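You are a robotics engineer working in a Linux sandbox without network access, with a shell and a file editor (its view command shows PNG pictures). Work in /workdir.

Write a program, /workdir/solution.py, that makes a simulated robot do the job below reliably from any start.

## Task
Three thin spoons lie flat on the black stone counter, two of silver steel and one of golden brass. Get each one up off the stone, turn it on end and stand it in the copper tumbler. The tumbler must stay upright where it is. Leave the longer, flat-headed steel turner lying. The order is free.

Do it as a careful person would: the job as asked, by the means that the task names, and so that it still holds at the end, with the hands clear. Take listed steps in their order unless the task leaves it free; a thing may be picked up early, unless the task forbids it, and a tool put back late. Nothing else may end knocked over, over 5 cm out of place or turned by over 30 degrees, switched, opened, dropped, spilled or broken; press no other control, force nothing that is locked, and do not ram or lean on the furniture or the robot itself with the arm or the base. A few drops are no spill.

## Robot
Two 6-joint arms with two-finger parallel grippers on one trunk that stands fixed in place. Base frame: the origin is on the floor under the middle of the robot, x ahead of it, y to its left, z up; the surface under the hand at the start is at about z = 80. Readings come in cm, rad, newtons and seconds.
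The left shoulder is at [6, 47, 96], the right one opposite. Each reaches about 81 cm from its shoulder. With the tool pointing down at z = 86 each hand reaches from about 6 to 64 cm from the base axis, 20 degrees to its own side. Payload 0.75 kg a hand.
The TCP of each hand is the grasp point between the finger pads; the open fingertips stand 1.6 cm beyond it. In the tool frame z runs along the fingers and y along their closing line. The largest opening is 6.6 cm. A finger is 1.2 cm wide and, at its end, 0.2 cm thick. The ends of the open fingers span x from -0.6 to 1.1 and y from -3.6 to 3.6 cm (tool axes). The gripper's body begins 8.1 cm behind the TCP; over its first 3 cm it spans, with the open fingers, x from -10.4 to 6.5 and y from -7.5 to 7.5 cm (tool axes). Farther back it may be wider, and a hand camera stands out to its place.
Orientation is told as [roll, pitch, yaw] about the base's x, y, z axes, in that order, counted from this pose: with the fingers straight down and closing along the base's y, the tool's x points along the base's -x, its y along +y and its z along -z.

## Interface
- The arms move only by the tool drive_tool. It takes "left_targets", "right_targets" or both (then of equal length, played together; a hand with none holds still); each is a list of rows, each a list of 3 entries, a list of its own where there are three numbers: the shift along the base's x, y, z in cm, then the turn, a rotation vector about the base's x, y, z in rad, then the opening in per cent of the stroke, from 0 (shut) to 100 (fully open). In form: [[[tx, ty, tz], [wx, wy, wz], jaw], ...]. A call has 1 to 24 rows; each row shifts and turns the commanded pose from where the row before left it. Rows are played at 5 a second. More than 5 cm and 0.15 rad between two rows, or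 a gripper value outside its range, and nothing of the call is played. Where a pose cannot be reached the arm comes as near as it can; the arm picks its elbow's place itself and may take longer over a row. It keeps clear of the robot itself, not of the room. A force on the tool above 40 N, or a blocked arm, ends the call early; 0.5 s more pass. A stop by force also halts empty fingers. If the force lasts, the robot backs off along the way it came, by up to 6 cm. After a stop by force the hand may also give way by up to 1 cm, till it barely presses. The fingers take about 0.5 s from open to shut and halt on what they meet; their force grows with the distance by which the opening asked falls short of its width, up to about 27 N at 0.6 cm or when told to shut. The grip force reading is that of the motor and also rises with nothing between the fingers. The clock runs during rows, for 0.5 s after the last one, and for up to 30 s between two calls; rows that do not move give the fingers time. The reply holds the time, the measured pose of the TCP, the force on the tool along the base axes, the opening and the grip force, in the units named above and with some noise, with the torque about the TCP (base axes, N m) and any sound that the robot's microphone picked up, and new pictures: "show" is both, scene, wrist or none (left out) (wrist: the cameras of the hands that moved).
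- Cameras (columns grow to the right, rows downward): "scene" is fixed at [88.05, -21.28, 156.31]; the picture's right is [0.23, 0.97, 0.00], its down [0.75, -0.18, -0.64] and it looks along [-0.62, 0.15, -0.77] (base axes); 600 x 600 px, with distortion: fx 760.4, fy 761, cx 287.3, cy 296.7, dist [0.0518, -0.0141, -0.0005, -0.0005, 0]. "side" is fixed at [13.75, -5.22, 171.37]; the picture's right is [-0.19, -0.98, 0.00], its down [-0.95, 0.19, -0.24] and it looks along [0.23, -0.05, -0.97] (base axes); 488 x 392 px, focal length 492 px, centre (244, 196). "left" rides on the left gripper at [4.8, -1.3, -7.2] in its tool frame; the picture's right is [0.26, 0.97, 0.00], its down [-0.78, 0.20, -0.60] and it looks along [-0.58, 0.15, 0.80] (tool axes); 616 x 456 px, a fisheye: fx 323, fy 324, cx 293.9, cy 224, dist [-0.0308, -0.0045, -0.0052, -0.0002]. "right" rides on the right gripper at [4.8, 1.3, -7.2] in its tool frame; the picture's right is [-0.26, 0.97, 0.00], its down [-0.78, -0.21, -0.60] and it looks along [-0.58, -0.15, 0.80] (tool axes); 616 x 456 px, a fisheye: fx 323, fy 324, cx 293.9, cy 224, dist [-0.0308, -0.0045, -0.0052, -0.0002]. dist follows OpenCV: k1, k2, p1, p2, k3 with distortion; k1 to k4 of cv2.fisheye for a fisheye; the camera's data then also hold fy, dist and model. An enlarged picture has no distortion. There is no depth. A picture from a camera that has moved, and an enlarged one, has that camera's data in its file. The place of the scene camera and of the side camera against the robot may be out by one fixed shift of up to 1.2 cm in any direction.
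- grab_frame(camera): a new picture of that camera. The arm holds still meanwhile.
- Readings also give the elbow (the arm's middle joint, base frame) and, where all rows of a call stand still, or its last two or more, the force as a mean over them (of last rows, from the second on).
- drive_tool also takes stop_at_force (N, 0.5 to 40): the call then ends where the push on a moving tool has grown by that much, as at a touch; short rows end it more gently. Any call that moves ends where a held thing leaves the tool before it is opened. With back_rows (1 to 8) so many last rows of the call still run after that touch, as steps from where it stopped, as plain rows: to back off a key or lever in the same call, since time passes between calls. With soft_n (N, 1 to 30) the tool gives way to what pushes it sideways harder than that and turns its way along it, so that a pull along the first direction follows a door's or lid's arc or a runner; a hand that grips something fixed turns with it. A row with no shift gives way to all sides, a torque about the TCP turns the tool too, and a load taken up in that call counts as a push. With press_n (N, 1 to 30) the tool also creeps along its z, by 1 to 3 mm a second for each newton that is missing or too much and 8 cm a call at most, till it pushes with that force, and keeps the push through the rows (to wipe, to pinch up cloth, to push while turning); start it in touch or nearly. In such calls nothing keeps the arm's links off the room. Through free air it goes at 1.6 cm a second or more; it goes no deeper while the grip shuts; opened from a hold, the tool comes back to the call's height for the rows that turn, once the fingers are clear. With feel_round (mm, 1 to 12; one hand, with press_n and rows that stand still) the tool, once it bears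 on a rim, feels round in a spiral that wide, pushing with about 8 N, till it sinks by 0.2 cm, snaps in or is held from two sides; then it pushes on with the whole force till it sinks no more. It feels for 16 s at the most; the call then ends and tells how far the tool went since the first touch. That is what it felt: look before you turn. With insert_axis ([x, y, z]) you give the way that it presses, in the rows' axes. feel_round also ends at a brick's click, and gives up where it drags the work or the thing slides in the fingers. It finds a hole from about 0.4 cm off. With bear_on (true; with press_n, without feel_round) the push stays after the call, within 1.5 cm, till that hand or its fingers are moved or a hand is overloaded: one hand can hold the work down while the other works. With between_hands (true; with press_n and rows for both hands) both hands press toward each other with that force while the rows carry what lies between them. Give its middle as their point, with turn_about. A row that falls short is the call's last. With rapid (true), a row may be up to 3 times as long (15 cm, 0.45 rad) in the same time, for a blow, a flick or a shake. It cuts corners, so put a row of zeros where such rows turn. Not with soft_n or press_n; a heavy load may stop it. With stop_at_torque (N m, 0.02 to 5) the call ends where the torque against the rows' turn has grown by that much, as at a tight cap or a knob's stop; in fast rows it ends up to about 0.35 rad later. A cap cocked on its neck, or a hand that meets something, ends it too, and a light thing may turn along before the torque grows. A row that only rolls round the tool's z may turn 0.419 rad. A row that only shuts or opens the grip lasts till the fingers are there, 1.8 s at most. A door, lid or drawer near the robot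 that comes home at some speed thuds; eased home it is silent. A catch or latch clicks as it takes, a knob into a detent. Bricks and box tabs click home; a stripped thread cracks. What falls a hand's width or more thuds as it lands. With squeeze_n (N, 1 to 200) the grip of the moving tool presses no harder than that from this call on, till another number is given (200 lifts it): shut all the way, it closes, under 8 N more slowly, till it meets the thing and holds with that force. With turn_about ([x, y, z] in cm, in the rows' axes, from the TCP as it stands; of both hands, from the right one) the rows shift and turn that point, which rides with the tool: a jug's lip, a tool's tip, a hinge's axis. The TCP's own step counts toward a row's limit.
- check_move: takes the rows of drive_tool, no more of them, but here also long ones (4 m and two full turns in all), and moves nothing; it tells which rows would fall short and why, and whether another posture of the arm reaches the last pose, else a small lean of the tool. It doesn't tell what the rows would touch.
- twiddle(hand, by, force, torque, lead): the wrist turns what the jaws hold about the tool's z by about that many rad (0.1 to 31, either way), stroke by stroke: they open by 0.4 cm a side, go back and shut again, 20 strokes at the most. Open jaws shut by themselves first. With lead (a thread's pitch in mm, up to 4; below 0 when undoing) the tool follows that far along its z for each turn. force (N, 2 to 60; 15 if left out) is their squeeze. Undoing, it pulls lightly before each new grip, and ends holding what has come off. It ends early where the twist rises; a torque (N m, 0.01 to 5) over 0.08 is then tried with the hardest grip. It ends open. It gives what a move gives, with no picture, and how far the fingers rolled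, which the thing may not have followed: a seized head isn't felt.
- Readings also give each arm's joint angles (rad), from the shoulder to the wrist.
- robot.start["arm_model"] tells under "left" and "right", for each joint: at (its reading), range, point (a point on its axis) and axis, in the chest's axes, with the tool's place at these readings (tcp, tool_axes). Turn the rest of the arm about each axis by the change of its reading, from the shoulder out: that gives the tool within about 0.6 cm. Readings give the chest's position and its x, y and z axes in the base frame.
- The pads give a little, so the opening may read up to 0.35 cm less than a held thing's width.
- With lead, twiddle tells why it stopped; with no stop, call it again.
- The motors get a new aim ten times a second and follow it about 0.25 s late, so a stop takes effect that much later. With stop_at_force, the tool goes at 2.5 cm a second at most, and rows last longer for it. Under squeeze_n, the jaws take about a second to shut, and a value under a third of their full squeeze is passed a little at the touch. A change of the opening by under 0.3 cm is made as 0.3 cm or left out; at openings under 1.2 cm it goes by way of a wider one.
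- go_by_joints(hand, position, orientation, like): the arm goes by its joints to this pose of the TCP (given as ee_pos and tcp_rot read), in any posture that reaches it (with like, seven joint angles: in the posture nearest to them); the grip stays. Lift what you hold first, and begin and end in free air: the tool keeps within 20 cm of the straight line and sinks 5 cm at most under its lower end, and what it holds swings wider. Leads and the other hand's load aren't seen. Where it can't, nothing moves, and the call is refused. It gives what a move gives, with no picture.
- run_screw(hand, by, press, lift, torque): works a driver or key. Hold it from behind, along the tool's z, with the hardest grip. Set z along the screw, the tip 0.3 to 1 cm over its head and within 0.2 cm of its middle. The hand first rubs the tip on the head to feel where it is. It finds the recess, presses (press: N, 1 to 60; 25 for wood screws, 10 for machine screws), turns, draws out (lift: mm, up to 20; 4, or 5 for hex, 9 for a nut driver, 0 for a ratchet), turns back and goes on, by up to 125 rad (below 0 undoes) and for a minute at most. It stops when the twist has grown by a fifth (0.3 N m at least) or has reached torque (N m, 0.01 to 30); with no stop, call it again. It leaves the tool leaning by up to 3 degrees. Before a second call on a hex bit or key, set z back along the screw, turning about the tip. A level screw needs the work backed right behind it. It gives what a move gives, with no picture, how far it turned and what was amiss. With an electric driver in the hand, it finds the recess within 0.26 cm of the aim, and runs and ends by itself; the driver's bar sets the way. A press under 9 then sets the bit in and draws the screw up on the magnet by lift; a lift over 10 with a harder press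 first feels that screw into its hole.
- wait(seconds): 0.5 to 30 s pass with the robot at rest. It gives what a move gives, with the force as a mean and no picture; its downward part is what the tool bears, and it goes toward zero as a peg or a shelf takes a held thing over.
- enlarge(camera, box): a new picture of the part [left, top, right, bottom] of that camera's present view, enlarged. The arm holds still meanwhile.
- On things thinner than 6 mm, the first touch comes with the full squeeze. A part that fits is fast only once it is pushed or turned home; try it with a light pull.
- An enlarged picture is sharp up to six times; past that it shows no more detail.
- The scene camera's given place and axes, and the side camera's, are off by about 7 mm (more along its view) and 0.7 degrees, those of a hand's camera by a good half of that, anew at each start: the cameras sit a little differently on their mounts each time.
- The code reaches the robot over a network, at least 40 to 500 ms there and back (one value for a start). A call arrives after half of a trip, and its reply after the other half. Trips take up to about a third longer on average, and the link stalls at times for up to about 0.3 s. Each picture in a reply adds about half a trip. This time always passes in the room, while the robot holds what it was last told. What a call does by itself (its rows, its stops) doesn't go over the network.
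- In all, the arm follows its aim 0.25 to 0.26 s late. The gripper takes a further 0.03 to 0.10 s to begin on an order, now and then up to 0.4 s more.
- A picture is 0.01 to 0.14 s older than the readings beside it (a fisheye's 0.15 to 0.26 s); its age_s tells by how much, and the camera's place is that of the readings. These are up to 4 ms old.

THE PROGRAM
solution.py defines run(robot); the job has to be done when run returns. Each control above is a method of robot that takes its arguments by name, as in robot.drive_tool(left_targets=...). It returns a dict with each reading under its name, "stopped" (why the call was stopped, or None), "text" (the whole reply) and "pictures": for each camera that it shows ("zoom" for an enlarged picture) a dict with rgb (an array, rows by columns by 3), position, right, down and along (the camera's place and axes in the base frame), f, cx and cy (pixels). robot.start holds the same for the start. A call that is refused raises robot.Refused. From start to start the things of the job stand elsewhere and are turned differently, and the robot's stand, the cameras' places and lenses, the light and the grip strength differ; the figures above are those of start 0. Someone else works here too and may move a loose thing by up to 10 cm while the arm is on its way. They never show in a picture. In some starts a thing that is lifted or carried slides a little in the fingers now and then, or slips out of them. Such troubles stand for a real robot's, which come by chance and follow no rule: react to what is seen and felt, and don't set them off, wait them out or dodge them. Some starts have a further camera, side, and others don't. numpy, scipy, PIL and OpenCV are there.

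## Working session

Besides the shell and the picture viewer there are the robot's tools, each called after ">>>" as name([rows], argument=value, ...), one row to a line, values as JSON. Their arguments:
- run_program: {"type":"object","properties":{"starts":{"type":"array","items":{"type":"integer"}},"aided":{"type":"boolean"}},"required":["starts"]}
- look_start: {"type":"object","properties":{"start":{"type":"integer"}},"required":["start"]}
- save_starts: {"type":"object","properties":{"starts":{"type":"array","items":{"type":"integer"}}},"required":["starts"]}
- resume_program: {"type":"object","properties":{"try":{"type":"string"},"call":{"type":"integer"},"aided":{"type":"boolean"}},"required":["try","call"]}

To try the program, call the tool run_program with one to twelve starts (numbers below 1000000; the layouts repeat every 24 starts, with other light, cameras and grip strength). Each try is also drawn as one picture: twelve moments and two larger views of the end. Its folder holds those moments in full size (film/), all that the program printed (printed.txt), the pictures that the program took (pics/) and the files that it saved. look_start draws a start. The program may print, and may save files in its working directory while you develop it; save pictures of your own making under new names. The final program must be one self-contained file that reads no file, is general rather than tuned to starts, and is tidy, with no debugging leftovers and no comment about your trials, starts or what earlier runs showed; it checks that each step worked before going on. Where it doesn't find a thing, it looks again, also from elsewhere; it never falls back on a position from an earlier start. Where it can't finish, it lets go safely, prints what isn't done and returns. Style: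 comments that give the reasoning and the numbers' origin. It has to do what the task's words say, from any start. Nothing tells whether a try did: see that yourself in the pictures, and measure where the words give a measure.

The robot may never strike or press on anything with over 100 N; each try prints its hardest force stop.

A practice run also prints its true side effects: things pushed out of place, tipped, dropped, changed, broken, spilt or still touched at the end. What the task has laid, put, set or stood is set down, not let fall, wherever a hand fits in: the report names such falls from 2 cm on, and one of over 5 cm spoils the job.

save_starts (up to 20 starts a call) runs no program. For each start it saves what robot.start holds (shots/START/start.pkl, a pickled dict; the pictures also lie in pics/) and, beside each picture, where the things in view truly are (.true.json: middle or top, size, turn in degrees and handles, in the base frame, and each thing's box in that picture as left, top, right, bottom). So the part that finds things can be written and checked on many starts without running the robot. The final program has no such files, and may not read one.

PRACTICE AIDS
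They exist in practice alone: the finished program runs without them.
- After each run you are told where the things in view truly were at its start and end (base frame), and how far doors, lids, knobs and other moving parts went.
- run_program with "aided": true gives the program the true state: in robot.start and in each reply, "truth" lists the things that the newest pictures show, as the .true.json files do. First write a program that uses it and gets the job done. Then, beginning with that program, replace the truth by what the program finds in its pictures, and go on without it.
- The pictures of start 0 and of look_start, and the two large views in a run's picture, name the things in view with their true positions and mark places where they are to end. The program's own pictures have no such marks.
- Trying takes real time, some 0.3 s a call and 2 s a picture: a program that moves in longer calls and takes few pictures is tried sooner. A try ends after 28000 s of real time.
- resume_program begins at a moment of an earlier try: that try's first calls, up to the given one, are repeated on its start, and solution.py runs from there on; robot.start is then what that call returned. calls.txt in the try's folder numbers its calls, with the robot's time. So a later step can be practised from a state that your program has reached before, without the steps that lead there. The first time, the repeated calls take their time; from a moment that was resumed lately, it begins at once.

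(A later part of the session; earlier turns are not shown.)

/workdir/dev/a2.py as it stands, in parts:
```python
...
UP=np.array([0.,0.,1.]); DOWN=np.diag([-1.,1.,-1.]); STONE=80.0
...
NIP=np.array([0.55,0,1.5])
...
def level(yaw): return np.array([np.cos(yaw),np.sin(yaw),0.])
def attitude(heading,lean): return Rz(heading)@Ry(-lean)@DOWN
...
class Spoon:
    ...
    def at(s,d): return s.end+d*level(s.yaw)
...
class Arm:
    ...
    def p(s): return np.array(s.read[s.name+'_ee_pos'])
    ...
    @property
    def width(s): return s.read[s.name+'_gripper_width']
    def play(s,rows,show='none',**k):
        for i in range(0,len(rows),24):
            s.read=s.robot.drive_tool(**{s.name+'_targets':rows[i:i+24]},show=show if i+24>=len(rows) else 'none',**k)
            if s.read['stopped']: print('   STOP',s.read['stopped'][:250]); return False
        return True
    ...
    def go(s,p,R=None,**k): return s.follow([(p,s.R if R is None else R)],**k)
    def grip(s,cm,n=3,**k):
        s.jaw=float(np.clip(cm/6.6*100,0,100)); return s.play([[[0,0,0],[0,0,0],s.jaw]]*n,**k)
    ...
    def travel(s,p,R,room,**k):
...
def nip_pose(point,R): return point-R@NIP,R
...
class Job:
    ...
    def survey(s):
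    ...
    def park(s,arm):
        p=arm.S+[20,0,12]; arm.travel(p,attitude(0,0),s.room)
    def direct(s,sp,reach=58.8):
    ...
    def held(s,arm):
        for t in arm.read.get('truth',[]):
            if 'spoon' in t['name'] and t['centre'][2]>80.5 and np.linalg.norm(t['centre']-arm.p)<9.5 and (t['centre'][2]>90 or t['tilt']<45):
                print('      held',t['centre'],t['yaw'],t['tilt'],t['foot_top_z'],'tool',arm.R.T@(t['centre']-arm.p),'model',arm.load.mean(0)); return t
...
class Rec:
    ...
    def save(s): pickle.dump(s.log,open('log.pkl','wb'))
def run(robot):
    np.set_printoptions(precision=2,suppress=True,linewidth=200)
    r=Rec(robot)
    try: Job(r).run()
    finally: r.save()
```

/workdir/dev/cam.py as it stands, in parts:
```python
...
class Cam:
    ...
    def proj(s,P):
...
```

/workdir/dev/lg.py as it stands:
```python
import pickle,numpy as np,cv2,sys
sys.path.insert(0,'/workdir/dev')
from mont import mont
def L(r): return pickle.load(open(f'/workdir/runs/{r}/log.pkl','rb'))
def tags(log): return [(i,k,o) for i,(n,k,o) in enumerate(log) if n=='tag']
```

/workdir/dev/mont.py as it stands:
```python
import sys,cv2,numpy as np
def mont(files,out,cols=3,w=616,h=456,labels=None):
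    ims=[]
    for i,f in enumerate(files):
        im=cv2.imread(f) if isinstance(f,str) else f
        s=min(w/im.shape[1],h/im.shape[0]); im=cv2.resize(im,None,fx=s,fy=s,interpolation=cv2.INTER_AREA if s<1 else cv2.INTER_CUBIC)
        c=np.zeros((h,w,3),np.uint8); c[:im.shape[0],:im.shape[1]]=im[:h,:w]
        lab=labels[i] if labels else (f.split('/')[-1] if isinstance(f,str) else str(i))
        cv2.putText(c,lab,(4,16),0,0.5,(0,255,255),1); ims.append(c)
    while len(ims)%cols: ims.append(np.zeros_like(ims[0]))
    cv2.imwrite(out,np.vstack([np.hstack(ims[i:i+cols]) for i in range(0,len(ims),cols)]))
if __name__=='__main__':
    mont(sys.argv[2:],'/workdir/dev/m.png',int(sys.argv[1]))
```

View /workdir/dev/m.png

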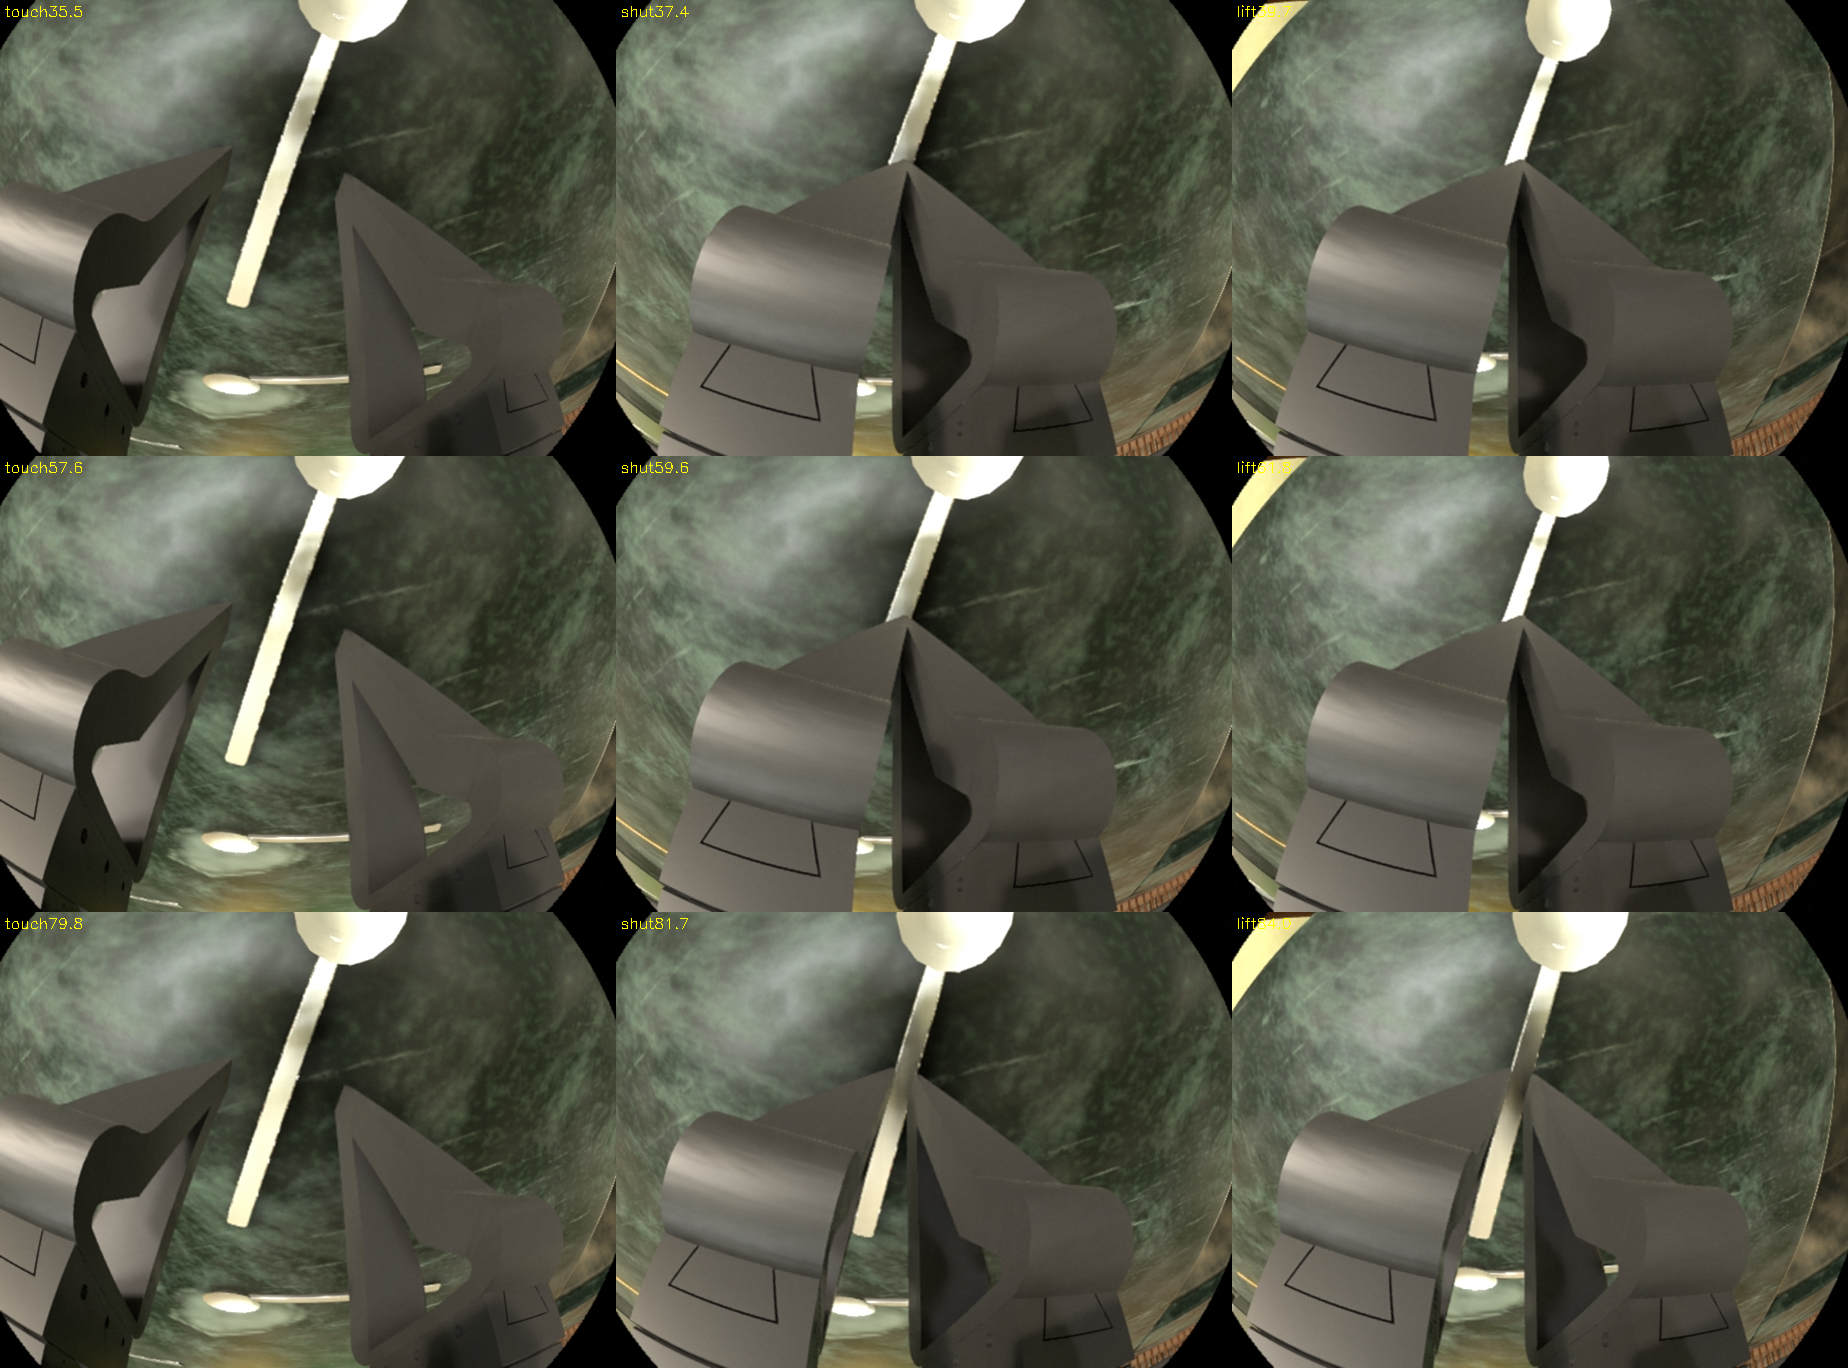

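```bash
cd /workdir && python3 - <<'E'
import sys; sys.path.insert(0,'dev')
from lg import *
ims=[];lab=[]
for r in ['005_start0','005_start1','005_start7','005_start8']:
    log=L(r)
    T=tags(log)
    sel=[(k,o) for i,k,o in T if k['name'] in('teach','back','over')]
    for k,o in sel[-3:] if r!='005_start1' else sel[:3]:
        ims.append(o['pictures'][k['arm']]['rgb'][:,:,::-1]);lab.append(r+k['name']+k['arm']+str(k.get('lean','')))
mont(ims,'dev/m.png',3,labels=lab)
E
```

```text
(no output)
```

View /workdir/dev/m.png

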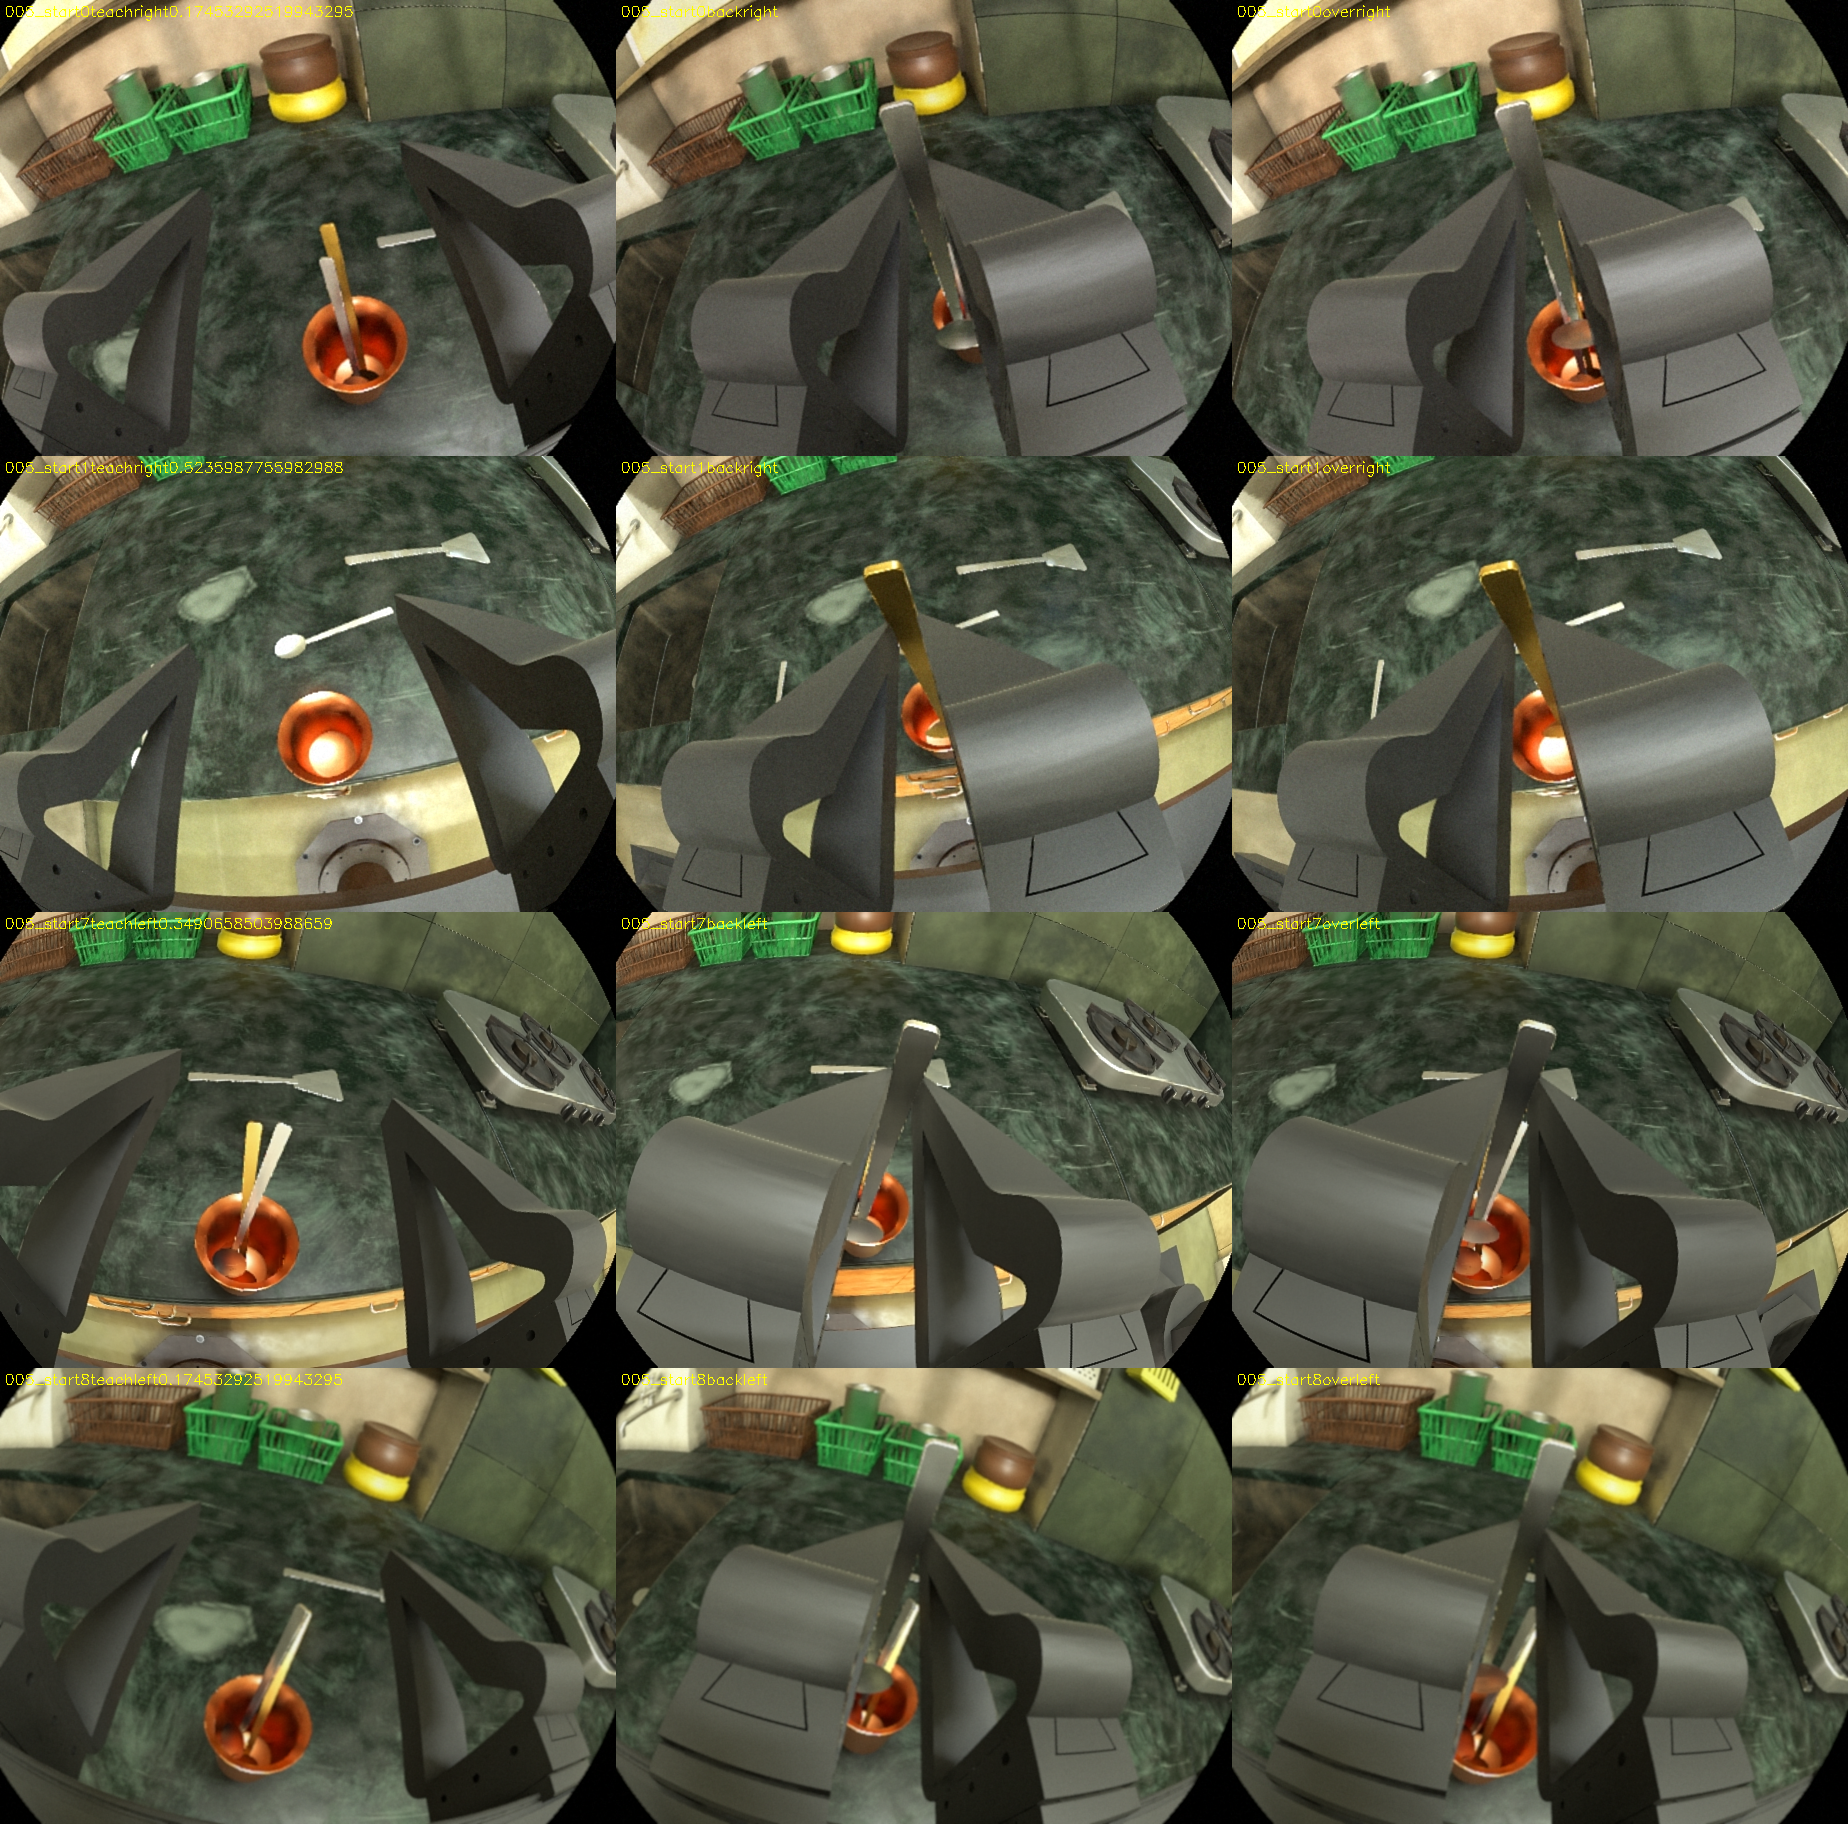

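```bash
cd /workdir && python3 - <<'E'
import sys; sys.path.insert(0,'dev')
from lg import *
rows=[]
for r in ['005_start%d'%i for i in (0,1,2,5,6,7,8,9)]:
    log=L(r)
    T=tags(log); cur={}; row=[]
    for i,k,o in T:
        if k['name'] in('shut','lift','over'): cur[k['name']]=o['pictures'][k['arm']]['rgb'][:,:,::-1]
        if k['name']=='over' and o[k['arm']+'_gripper_width']>.3:
            x0=240 if k['arm']=='left' else 210
            c=np.hstack([cur[n][30:230,x0:x0+130] for n in('shut','over')]).copy()
            for y in range(0,200,20): c[y,::4]=(0,0,255)
            cv2.putText(c,r[-1]+' %d'%o['time'],(2,195),0,.45,(0,255,255))
            row.append(c)
    while len(row)<3: row.append(np.zeros_like(row[0]))
    rows.append(np.hstack(row[:3]))
cv2.imwrite('dev/m.png',np.hstack([np.vstack(rows[:4]),np.vstack(rows[4:])]))
E
```

```text
(no output)
```

View /workdir/dev/m.png

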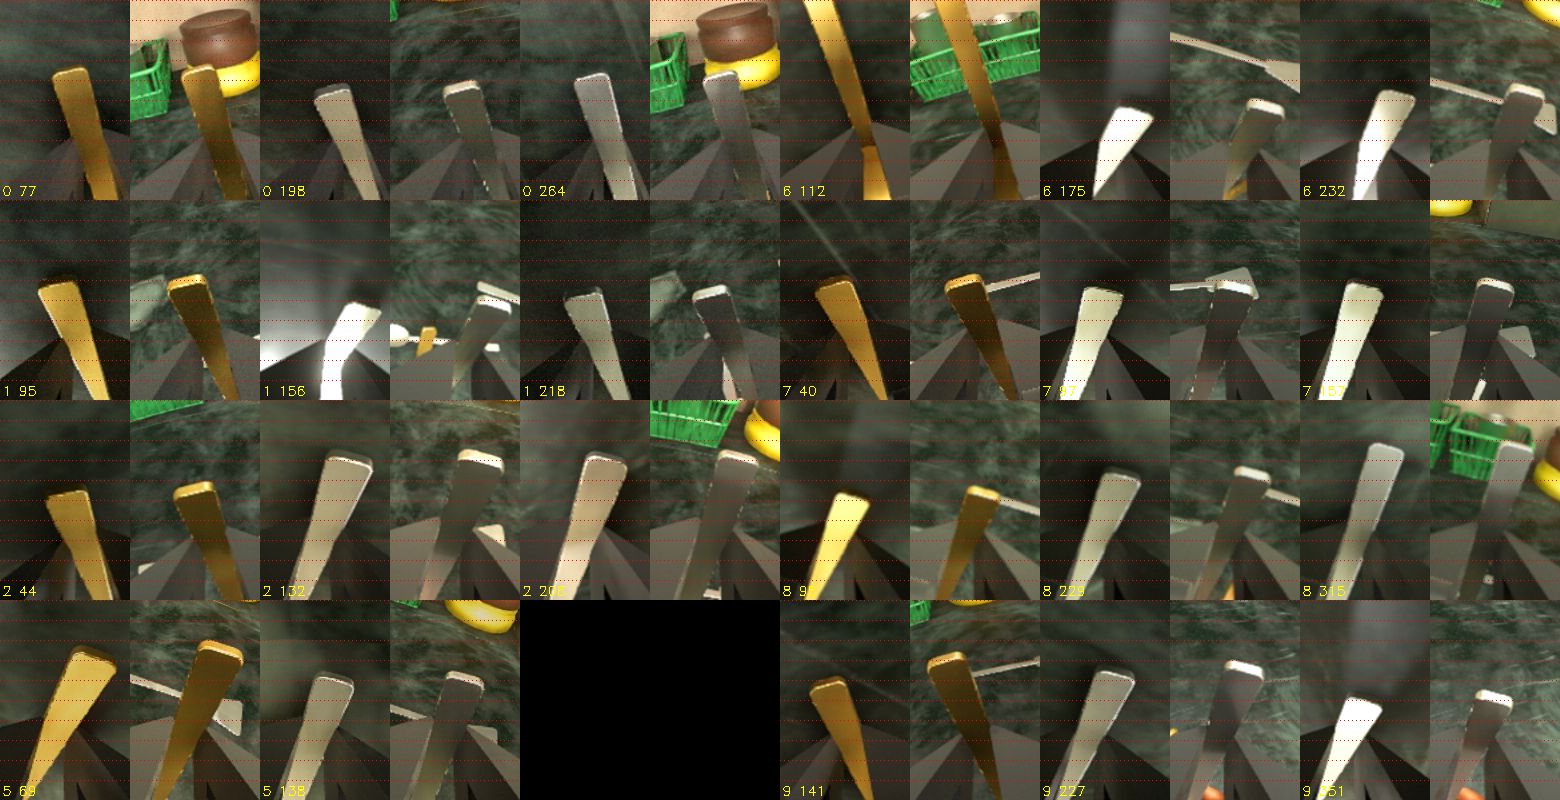

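```bash
cd /workdir && python3 - <<'E'
s=open('dev/a2.py').read()
s=s[:s.index('def run(robot):')]
s+='''
def run(robot):
    np.set_printoptions(precision=2,suppress=True,linewidth=200)
    r=Rec(robot); j=Job(r)
    try:
        j.room.cup=np.array([t for t in r.start['truth'] if t['name']=='copper tumbler'][0]['centre'])
        for a in j.arms: j.park(a)
        spoons=j.survey()
        for c in ('side','scene'):
            pic=r.start['pictures'][c]
            for P,h in [(o.at(o.length/2),o.length*.6) for o in j.flat]+[(j.room.cup,8)]:
                v=P-pic['position']; u=pic['f']*v@pic['right']/(v@pic['along'])+pic['cx']; w=pic['f']*v@pic['down']/(v@pic['along'])+pic['cy']; h=pic['f']*h/(v@pic['along'])
                try: r.enlarge(camera=c,box=[int(max(0,u-h)),int(max(0,w-h)),int(u+h),int(w+h)])
                except r.Refused as e: pass
        for sp in spoons:
            plan=j.direct(sp)
            if not plan: continue
            _,arm,lean,a=plan
            R=attitude(sp.yaw,lean); arm.jaw=55; p,_=nip_pose(sp.at(2.5),R)
            arm.travel(p+6*UP,R,j.room,still=1,show='wrist')
            arm.go(p+3*UP,R,still=1,step=1.5); arm.go(p+1.5*UP,R,still=1,step=1,show='wrist')
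            out=[]
            def pr(n,f,jaw):
                arm.jaw=jaw/6.6*100
                arm.play([[[0,0,0],[0,0,0],arm.jaw]]*n,press_n=f,insert_axis=[0,0,-1],show='wrist')
                d=arm.p-p; out.append('%g/%g: %.2f (%.1f %.1f F%.0f w%.2f)'%(f,jaw,d[2],d[0],d[1],arm.read[arm.name+'_force'][2],arm.width))
            pr(10,3,3.6); pr(5,3,2.0); pr(5,6,2.0); pr(5,10,2.0); pr(6,10,0); pr(4,10,0)
            print(arm.name,round(np.degrees(lean)),arm.q,out)
            z=[]
            for k in range(3):
                arm.go(arm.p+2.5*UP,step=1,still=1,show='wrist'); z.append(arm.p[2]-p[2])
            arm.load=NIP+np.outer(np.linspace(-2.5,sp.length-2.5,6),R.T@level(sp.yaw)); j.held(arm)
            arm.go(p+1.5*UP,R,step=1); pr(10,3,0); print('   lift',np.array(z),out[-1])
            arm.grip(3); arm.load=np.zeros((0,3)); arm.go(arm.p+7*UP,step=1.5); j.park(arm)
    finally: r.save()
'''
open('solution.py','w').write(s); open('dev/exp2.py','w').write(s)
E
```

```text
(no output)
```

>>> run_program(starts=[5,9,2], aided=true)

```text
start 5: the program ran to its end; ended at 88 s after 48 calls; force stops 0; side effects: none; picture: runs/006_start5/film.png
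truly, at the start (base frame, cm): steel spoon middle [37.1, 25.5, 80.2], turned -26.0 degrees; tumbler top [40.6, -1.5, 80.4], turned 53.0 degrees; brass spoon middle [32.1, -21.4, 80.2], turned -76.0 degrees; steel spoon middle [54.8, 18.9, 80.2], turned 75.0 degrees; copper tumbler middle [40.7, -1.4, 84.9], turned 53.0 degrees; steel turner middle [65.0, -5.5, 80.1], turned -90.0 degrees
truly, at the end (base frame, cm): steel spoon middle [37.5, 24.9, 80.2], turned -22.0 degrees; tumbler top [40.6, -1.5, 80.4], turned 53.0 degrees; brass spoon middle [32.1, -21.4, 80.2], turned -69.0 degrees; steel spoon middle [54.8, 18.9, 80.2], turned 75.0 degrees
left 10 [ 0.65  0.17  2.29 -0.06  0.51  0.24] ['3/3.6: 0.31 (-0.0 -0.2 F8 w3.59)', '3/2: -0.00 (-0.0 -0.2 F15 w2.02)', '6/2: -0.00 (-0.0 -0.2 F12 w2.02)', '10/2: -0.00 (-0.0 -0.2 F16 w2.02)', '10/0: -0.05 (0.2 -0.3 F16 w0.78)', '10/0: -0.05 (0.2 -0.3 F16 w0.78)']
      held [36.5, 25.7, 86.0] -19.0 2 [85.6, 86.4] tool [-4.37 -0.06  2.02] model [-4.37  0.    2.37]
   lift [0.79 3.22 5.71] 3/0: 1.60 (0.4 -0.4 F7 w0.78)
left 30 [ 1.17  1.    0.87  0.11  0.72 -0.22] ['3/3.6: -0.11 (0.0 -0.3 F9 w3.57)', '3/2: -0.15 (0.3 -0.3 F9 w1.97)', '6/2: -0.15 (0.3 -0.3 F11 w1.97)', '10/2: -0.16 (0.3 -0.4 F15 w1.95)', '10/0: -0.18 (0.6 -0.5 F14 w0.78)', '10/0: -0.18 (0.6 -0.5 F14 w0.78)']
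      held [31.6, -20.4, 82.0] -71.0 1 [81.6, 82.4] tool [-4.42 -0.15  3.82] model [-4.65  0.    4.5 ]
   lift [-0.16 -0.09  1.66] 3/0: 1.28 (0.2 -0.4 F2 w0.78)

start 9: the program ran to its end; ended at 90 s after 46 calls; force stops 0; side effects: none; picture: runs/006_start9/film.png
truly, at the start (base frame, cm): steel spoon middle [35.1, 14.8, 80.2], turned 137.0 degrees; tumbler top [32.3, -17.9, 80.4], turned 103.0 degrees; brass spoon middle [53.3, -30.6, 80.2], turned 49.0 degrees; steel spoon middle [50.8, 18.2, 80.2], turned -105.0 degrees; copper tumbler middle [32.3, -17.8, 84.9], turned 103.0 degrees
truly, at the end (base frame, cm): steel spoon middle [35.1, 14.8, 80.2], turned 137.0 degrees; tumbler top [32.3, -17.9, 80.4], turned 103.0 degrees; brass spoon middle [54.2, -31.0, 80.2], turned 50.0 degrees; steel spoon middle [52.8, 17.7, 80.2], turned -107.0 degrees; copper tumbler middle [32.3, -17.8, 84.9], turned 103.0 degrees
truly, parts that move: stove side top drawer slides from 0 (shut) to 368 (open) mm: 0 at the start, 0 to 0 on the way, 0 at the end; sink side top drawer slides from 0 (shut) to 368 (open) mm: 0 at the start, 0 to 0 on the way, 0 at the end
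  cup [32.3, -17.8, 84.9] 0
right 20 [ 0.18  0.42  1.92  0.41  0.56 -0.99] ['3/3.6: -0.08 (0.1 0.1 F13 w3.63)', '3/2: -0.08 (-0.1 0.4 F9 w2.08)', '6/2: -0.08 (-0.1 0.4 F12 w2.09)', '10/2: -0.08 (-0.1 0.4 F15 w2.10)', '10/0: -0.08 (-0.0 0.4 F15 w0.81)', '10/0: -0.08 (0.0 0.4 F14 w0.81)']
      held [52.6, -30.8, 85.2] 49.0 1 [84.9, 85.5] tool [-5.09 -0.15  3.14] model [-5.09 -0.    3.55]
   lift [-0.07  2.26  4.84] 3/0: 1.34 (0.7 0.1 F6 w0.80)
left 30 [ 0.28  0.76  1.34  0.6   1.08 -1.86] ['3/3.6: -0.66 (0.3 0.0 F5 w3.60)', '3/2: -0.71 (0.4 -0.0 F10 w1.94)', '6/2: -0.72 (0.4 -0.0 F12 w1.94)', '10/2: -0.73 (0.4 -0.0 F15 w1.89)', '10/0: -0.74 (0.6 -0.1 F14 w0.82)', '10/0: -0.74 (0.7 -0.1 F15 w0.82)']
      held [50.8, 18.1, 84.0] -105.0 2 [83.7, 84.4] tool [-4.29  0.44  3.29] model [-3.78 -0.    4.  ]
   lift [-0.68  0.6   3.04] 3/0: 1.28 (0.6 -0.1 F5 w0.81)

start 2: the program ran to its end; ended at 136 s after 63 calls; force stops 0; side effects: none; picture: runs/006_start2/film.png
truly, at the start (base frame, cm): steel spoon middle [35.2, 20.4, 80.2], turned 88.0 degrees; tumbler top [50.3, -1.7, 80.4], turned 92.0 degrees; brass spoon middle [37.7, -4.9, 80.2], turned 118.0 degrees; steel spoon middle [57.3, 18.5, 80.2], turned -50.0 degrees; copper tumbler middle [50.3, -1.6, 84.9], turned 92.0 degrees; steel turner middle [65.0, -2.1, 80.1], turned -90.0 degrees
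truly, at the end (base frame, cm): steel spoon middle [35.8, 20.2, 80.2], turned 88.0 degrees; tumbler top [50.3, -1.7, 80.4], turned 92.0 degrees; brass spoon middle [37.9, -4.7, 80.2], turned 122.0 degrees; steel spoon middle [57.4, 18.6, 80.2], turned -51.0 degrees
truly, parts that move: sink side middle drawer slides from 0 (shut) to 368 (open) mm: 0 at the start, 0 to 0 on the way, 0 at the end
left 30 [ 0.97  0.75  1.34 -0.3   1.48  2.6 ] ['3/3.6: -0.09 (0.1 -0.3 F7 w3.59)', '3/2: -0.11 (0.1 -0.3 F10 w2.03)', '6/2: -0.11 (0.1 -0.3 F11 w2.03)', '10/2: -0.11 (0.1 -0.3 F15 w2.03)', '10/0: -0.11 (0.1 -0.3 F16 w0.81)', '10/0: -0.11 (0.1 -0.3 F15 w0.81)']
      held [35.2, 20.9, 85.3] 89.0 3 [84.7, 85.8] tool [-4.17 -0.2   3.92] model [-3.78 -0.    4.  ]
   lift [0.24 2.28 4.73] 3/0: 1.83 (0.3 -0.5 F5 w0.81)
right 30 [ 0.61  0.68  1.5   0.65  0.99 -1.81] ['3/3.6: -0.13 (0.1 0.0 F11 w3.61)', '3/2: -0.13 (0.1 0.0 F8 w2.08)', '6/2: -0.14 (0.1 0.0 F12 w2.08)', '10/2: -0.15 (0.1 0.0 F16 w2.08)', '10/0: -0.13 (0.2 0.1 F16 w0.83)', '10/0: -0.13 (0.2 0.2 F15 w0.83)']
      held [36.8, -5.5, 84.4] 120.0 3 [84.0, 84.7] tool [-4.68  0.47  4.26] model [-4.65 -0.    4.5 ]
   lift [-0.11  1.55  4.04] 3/0: 1.54 (0.4 0.3 F6 w0.83)
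left 20 [ 0.42  0.63  1.5   0.25  0.66 -0.63] ['3/3.6: 0.31 (0.5 -0.2 F14 w3.64)', '3/2: 0.27 (0.3 -0.4 F8 w2.08)', '6/2: 0.25 (0.3 -0.4 F15 w2.11)', '10/2: 0.25 (0.3 -0.4 F15 w2.11)', '10/0: 0.28 (0.6 -0.6 F15 w0.78)', '10/0: 0.28 (0.6 -0.6 F14 w0.78)']
      held [56.6, 18.8, 84.0] -52.0 1 [83.7, 84.4] tool [-3.61 -0.11  3.07] model [-4.15  0.    3.21]
   lift [0.3  1.49 4.02] 3/0: 1.42 (0.5 -0.2 F6 w0.78)
```

```bash
cd /workdir && python3 - <<'E'
import sys; sys.path.insert(0,'dev')
from lg import *; from cam import *
out=[]
for r in ['006_start2','006_start5']:
    log=L(r)
    tr={}
    for n,k,o in log[:8]:
        for t in o.get('truth',[]): tr[(t['name'],tuple(t.get('centre',t.get('top'))))]=t
    th=[t for t in tr.values() if 'spoon' in t['name'] or 'turner' in t['name']]
    for n,k,o in log:
        if n=='enlarge' and k['camera']=='side':
            c=Cam(o['pictures']['zoom']); h,w=c.rgb.shape[:2]
            P=c.hit(np.array([w/2,h/2]),80.2)
            t=min(th,key=lambda t:np.linalg.norm(t['centre']-P))
            if np.linalg.norm(t['centre']-P)>3: continue
            y=np.radians(t['yaw']); d=np.array([np.cos(y),np.sin(y),0]); nn=np.array([-d[1],d[0],0])
            U,V=np.meshgrid(np.arange(-13,13,1/30),np.arange(-4.5,4.5,1/30))
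            uv=c.proj(np.array(t['centre'])+U[...,None]*d+V[...,None]*nn).astype(np.float32)
            im=cv2.remap(c.rgb,uv[...,0],uv[...,1],cv2.INTER_CUBIC)[:,:,::-1].copy()
            im[::30,::3]=(0,0,255); im[::3,::30]=(0,0,255)
            cv2.putText(im,t['name']+str(c.rgb.shape),(5,20),0,.6,(0,255,255)); out.append(im)
while len(out)%2: out.append(out[0]*0)
cv2.imwrite('dev/m.png',np.vstack([np.hstack(out[i:i+2]) for i in range(0,len(out),2)]))
E
```

```text
(no output)
```

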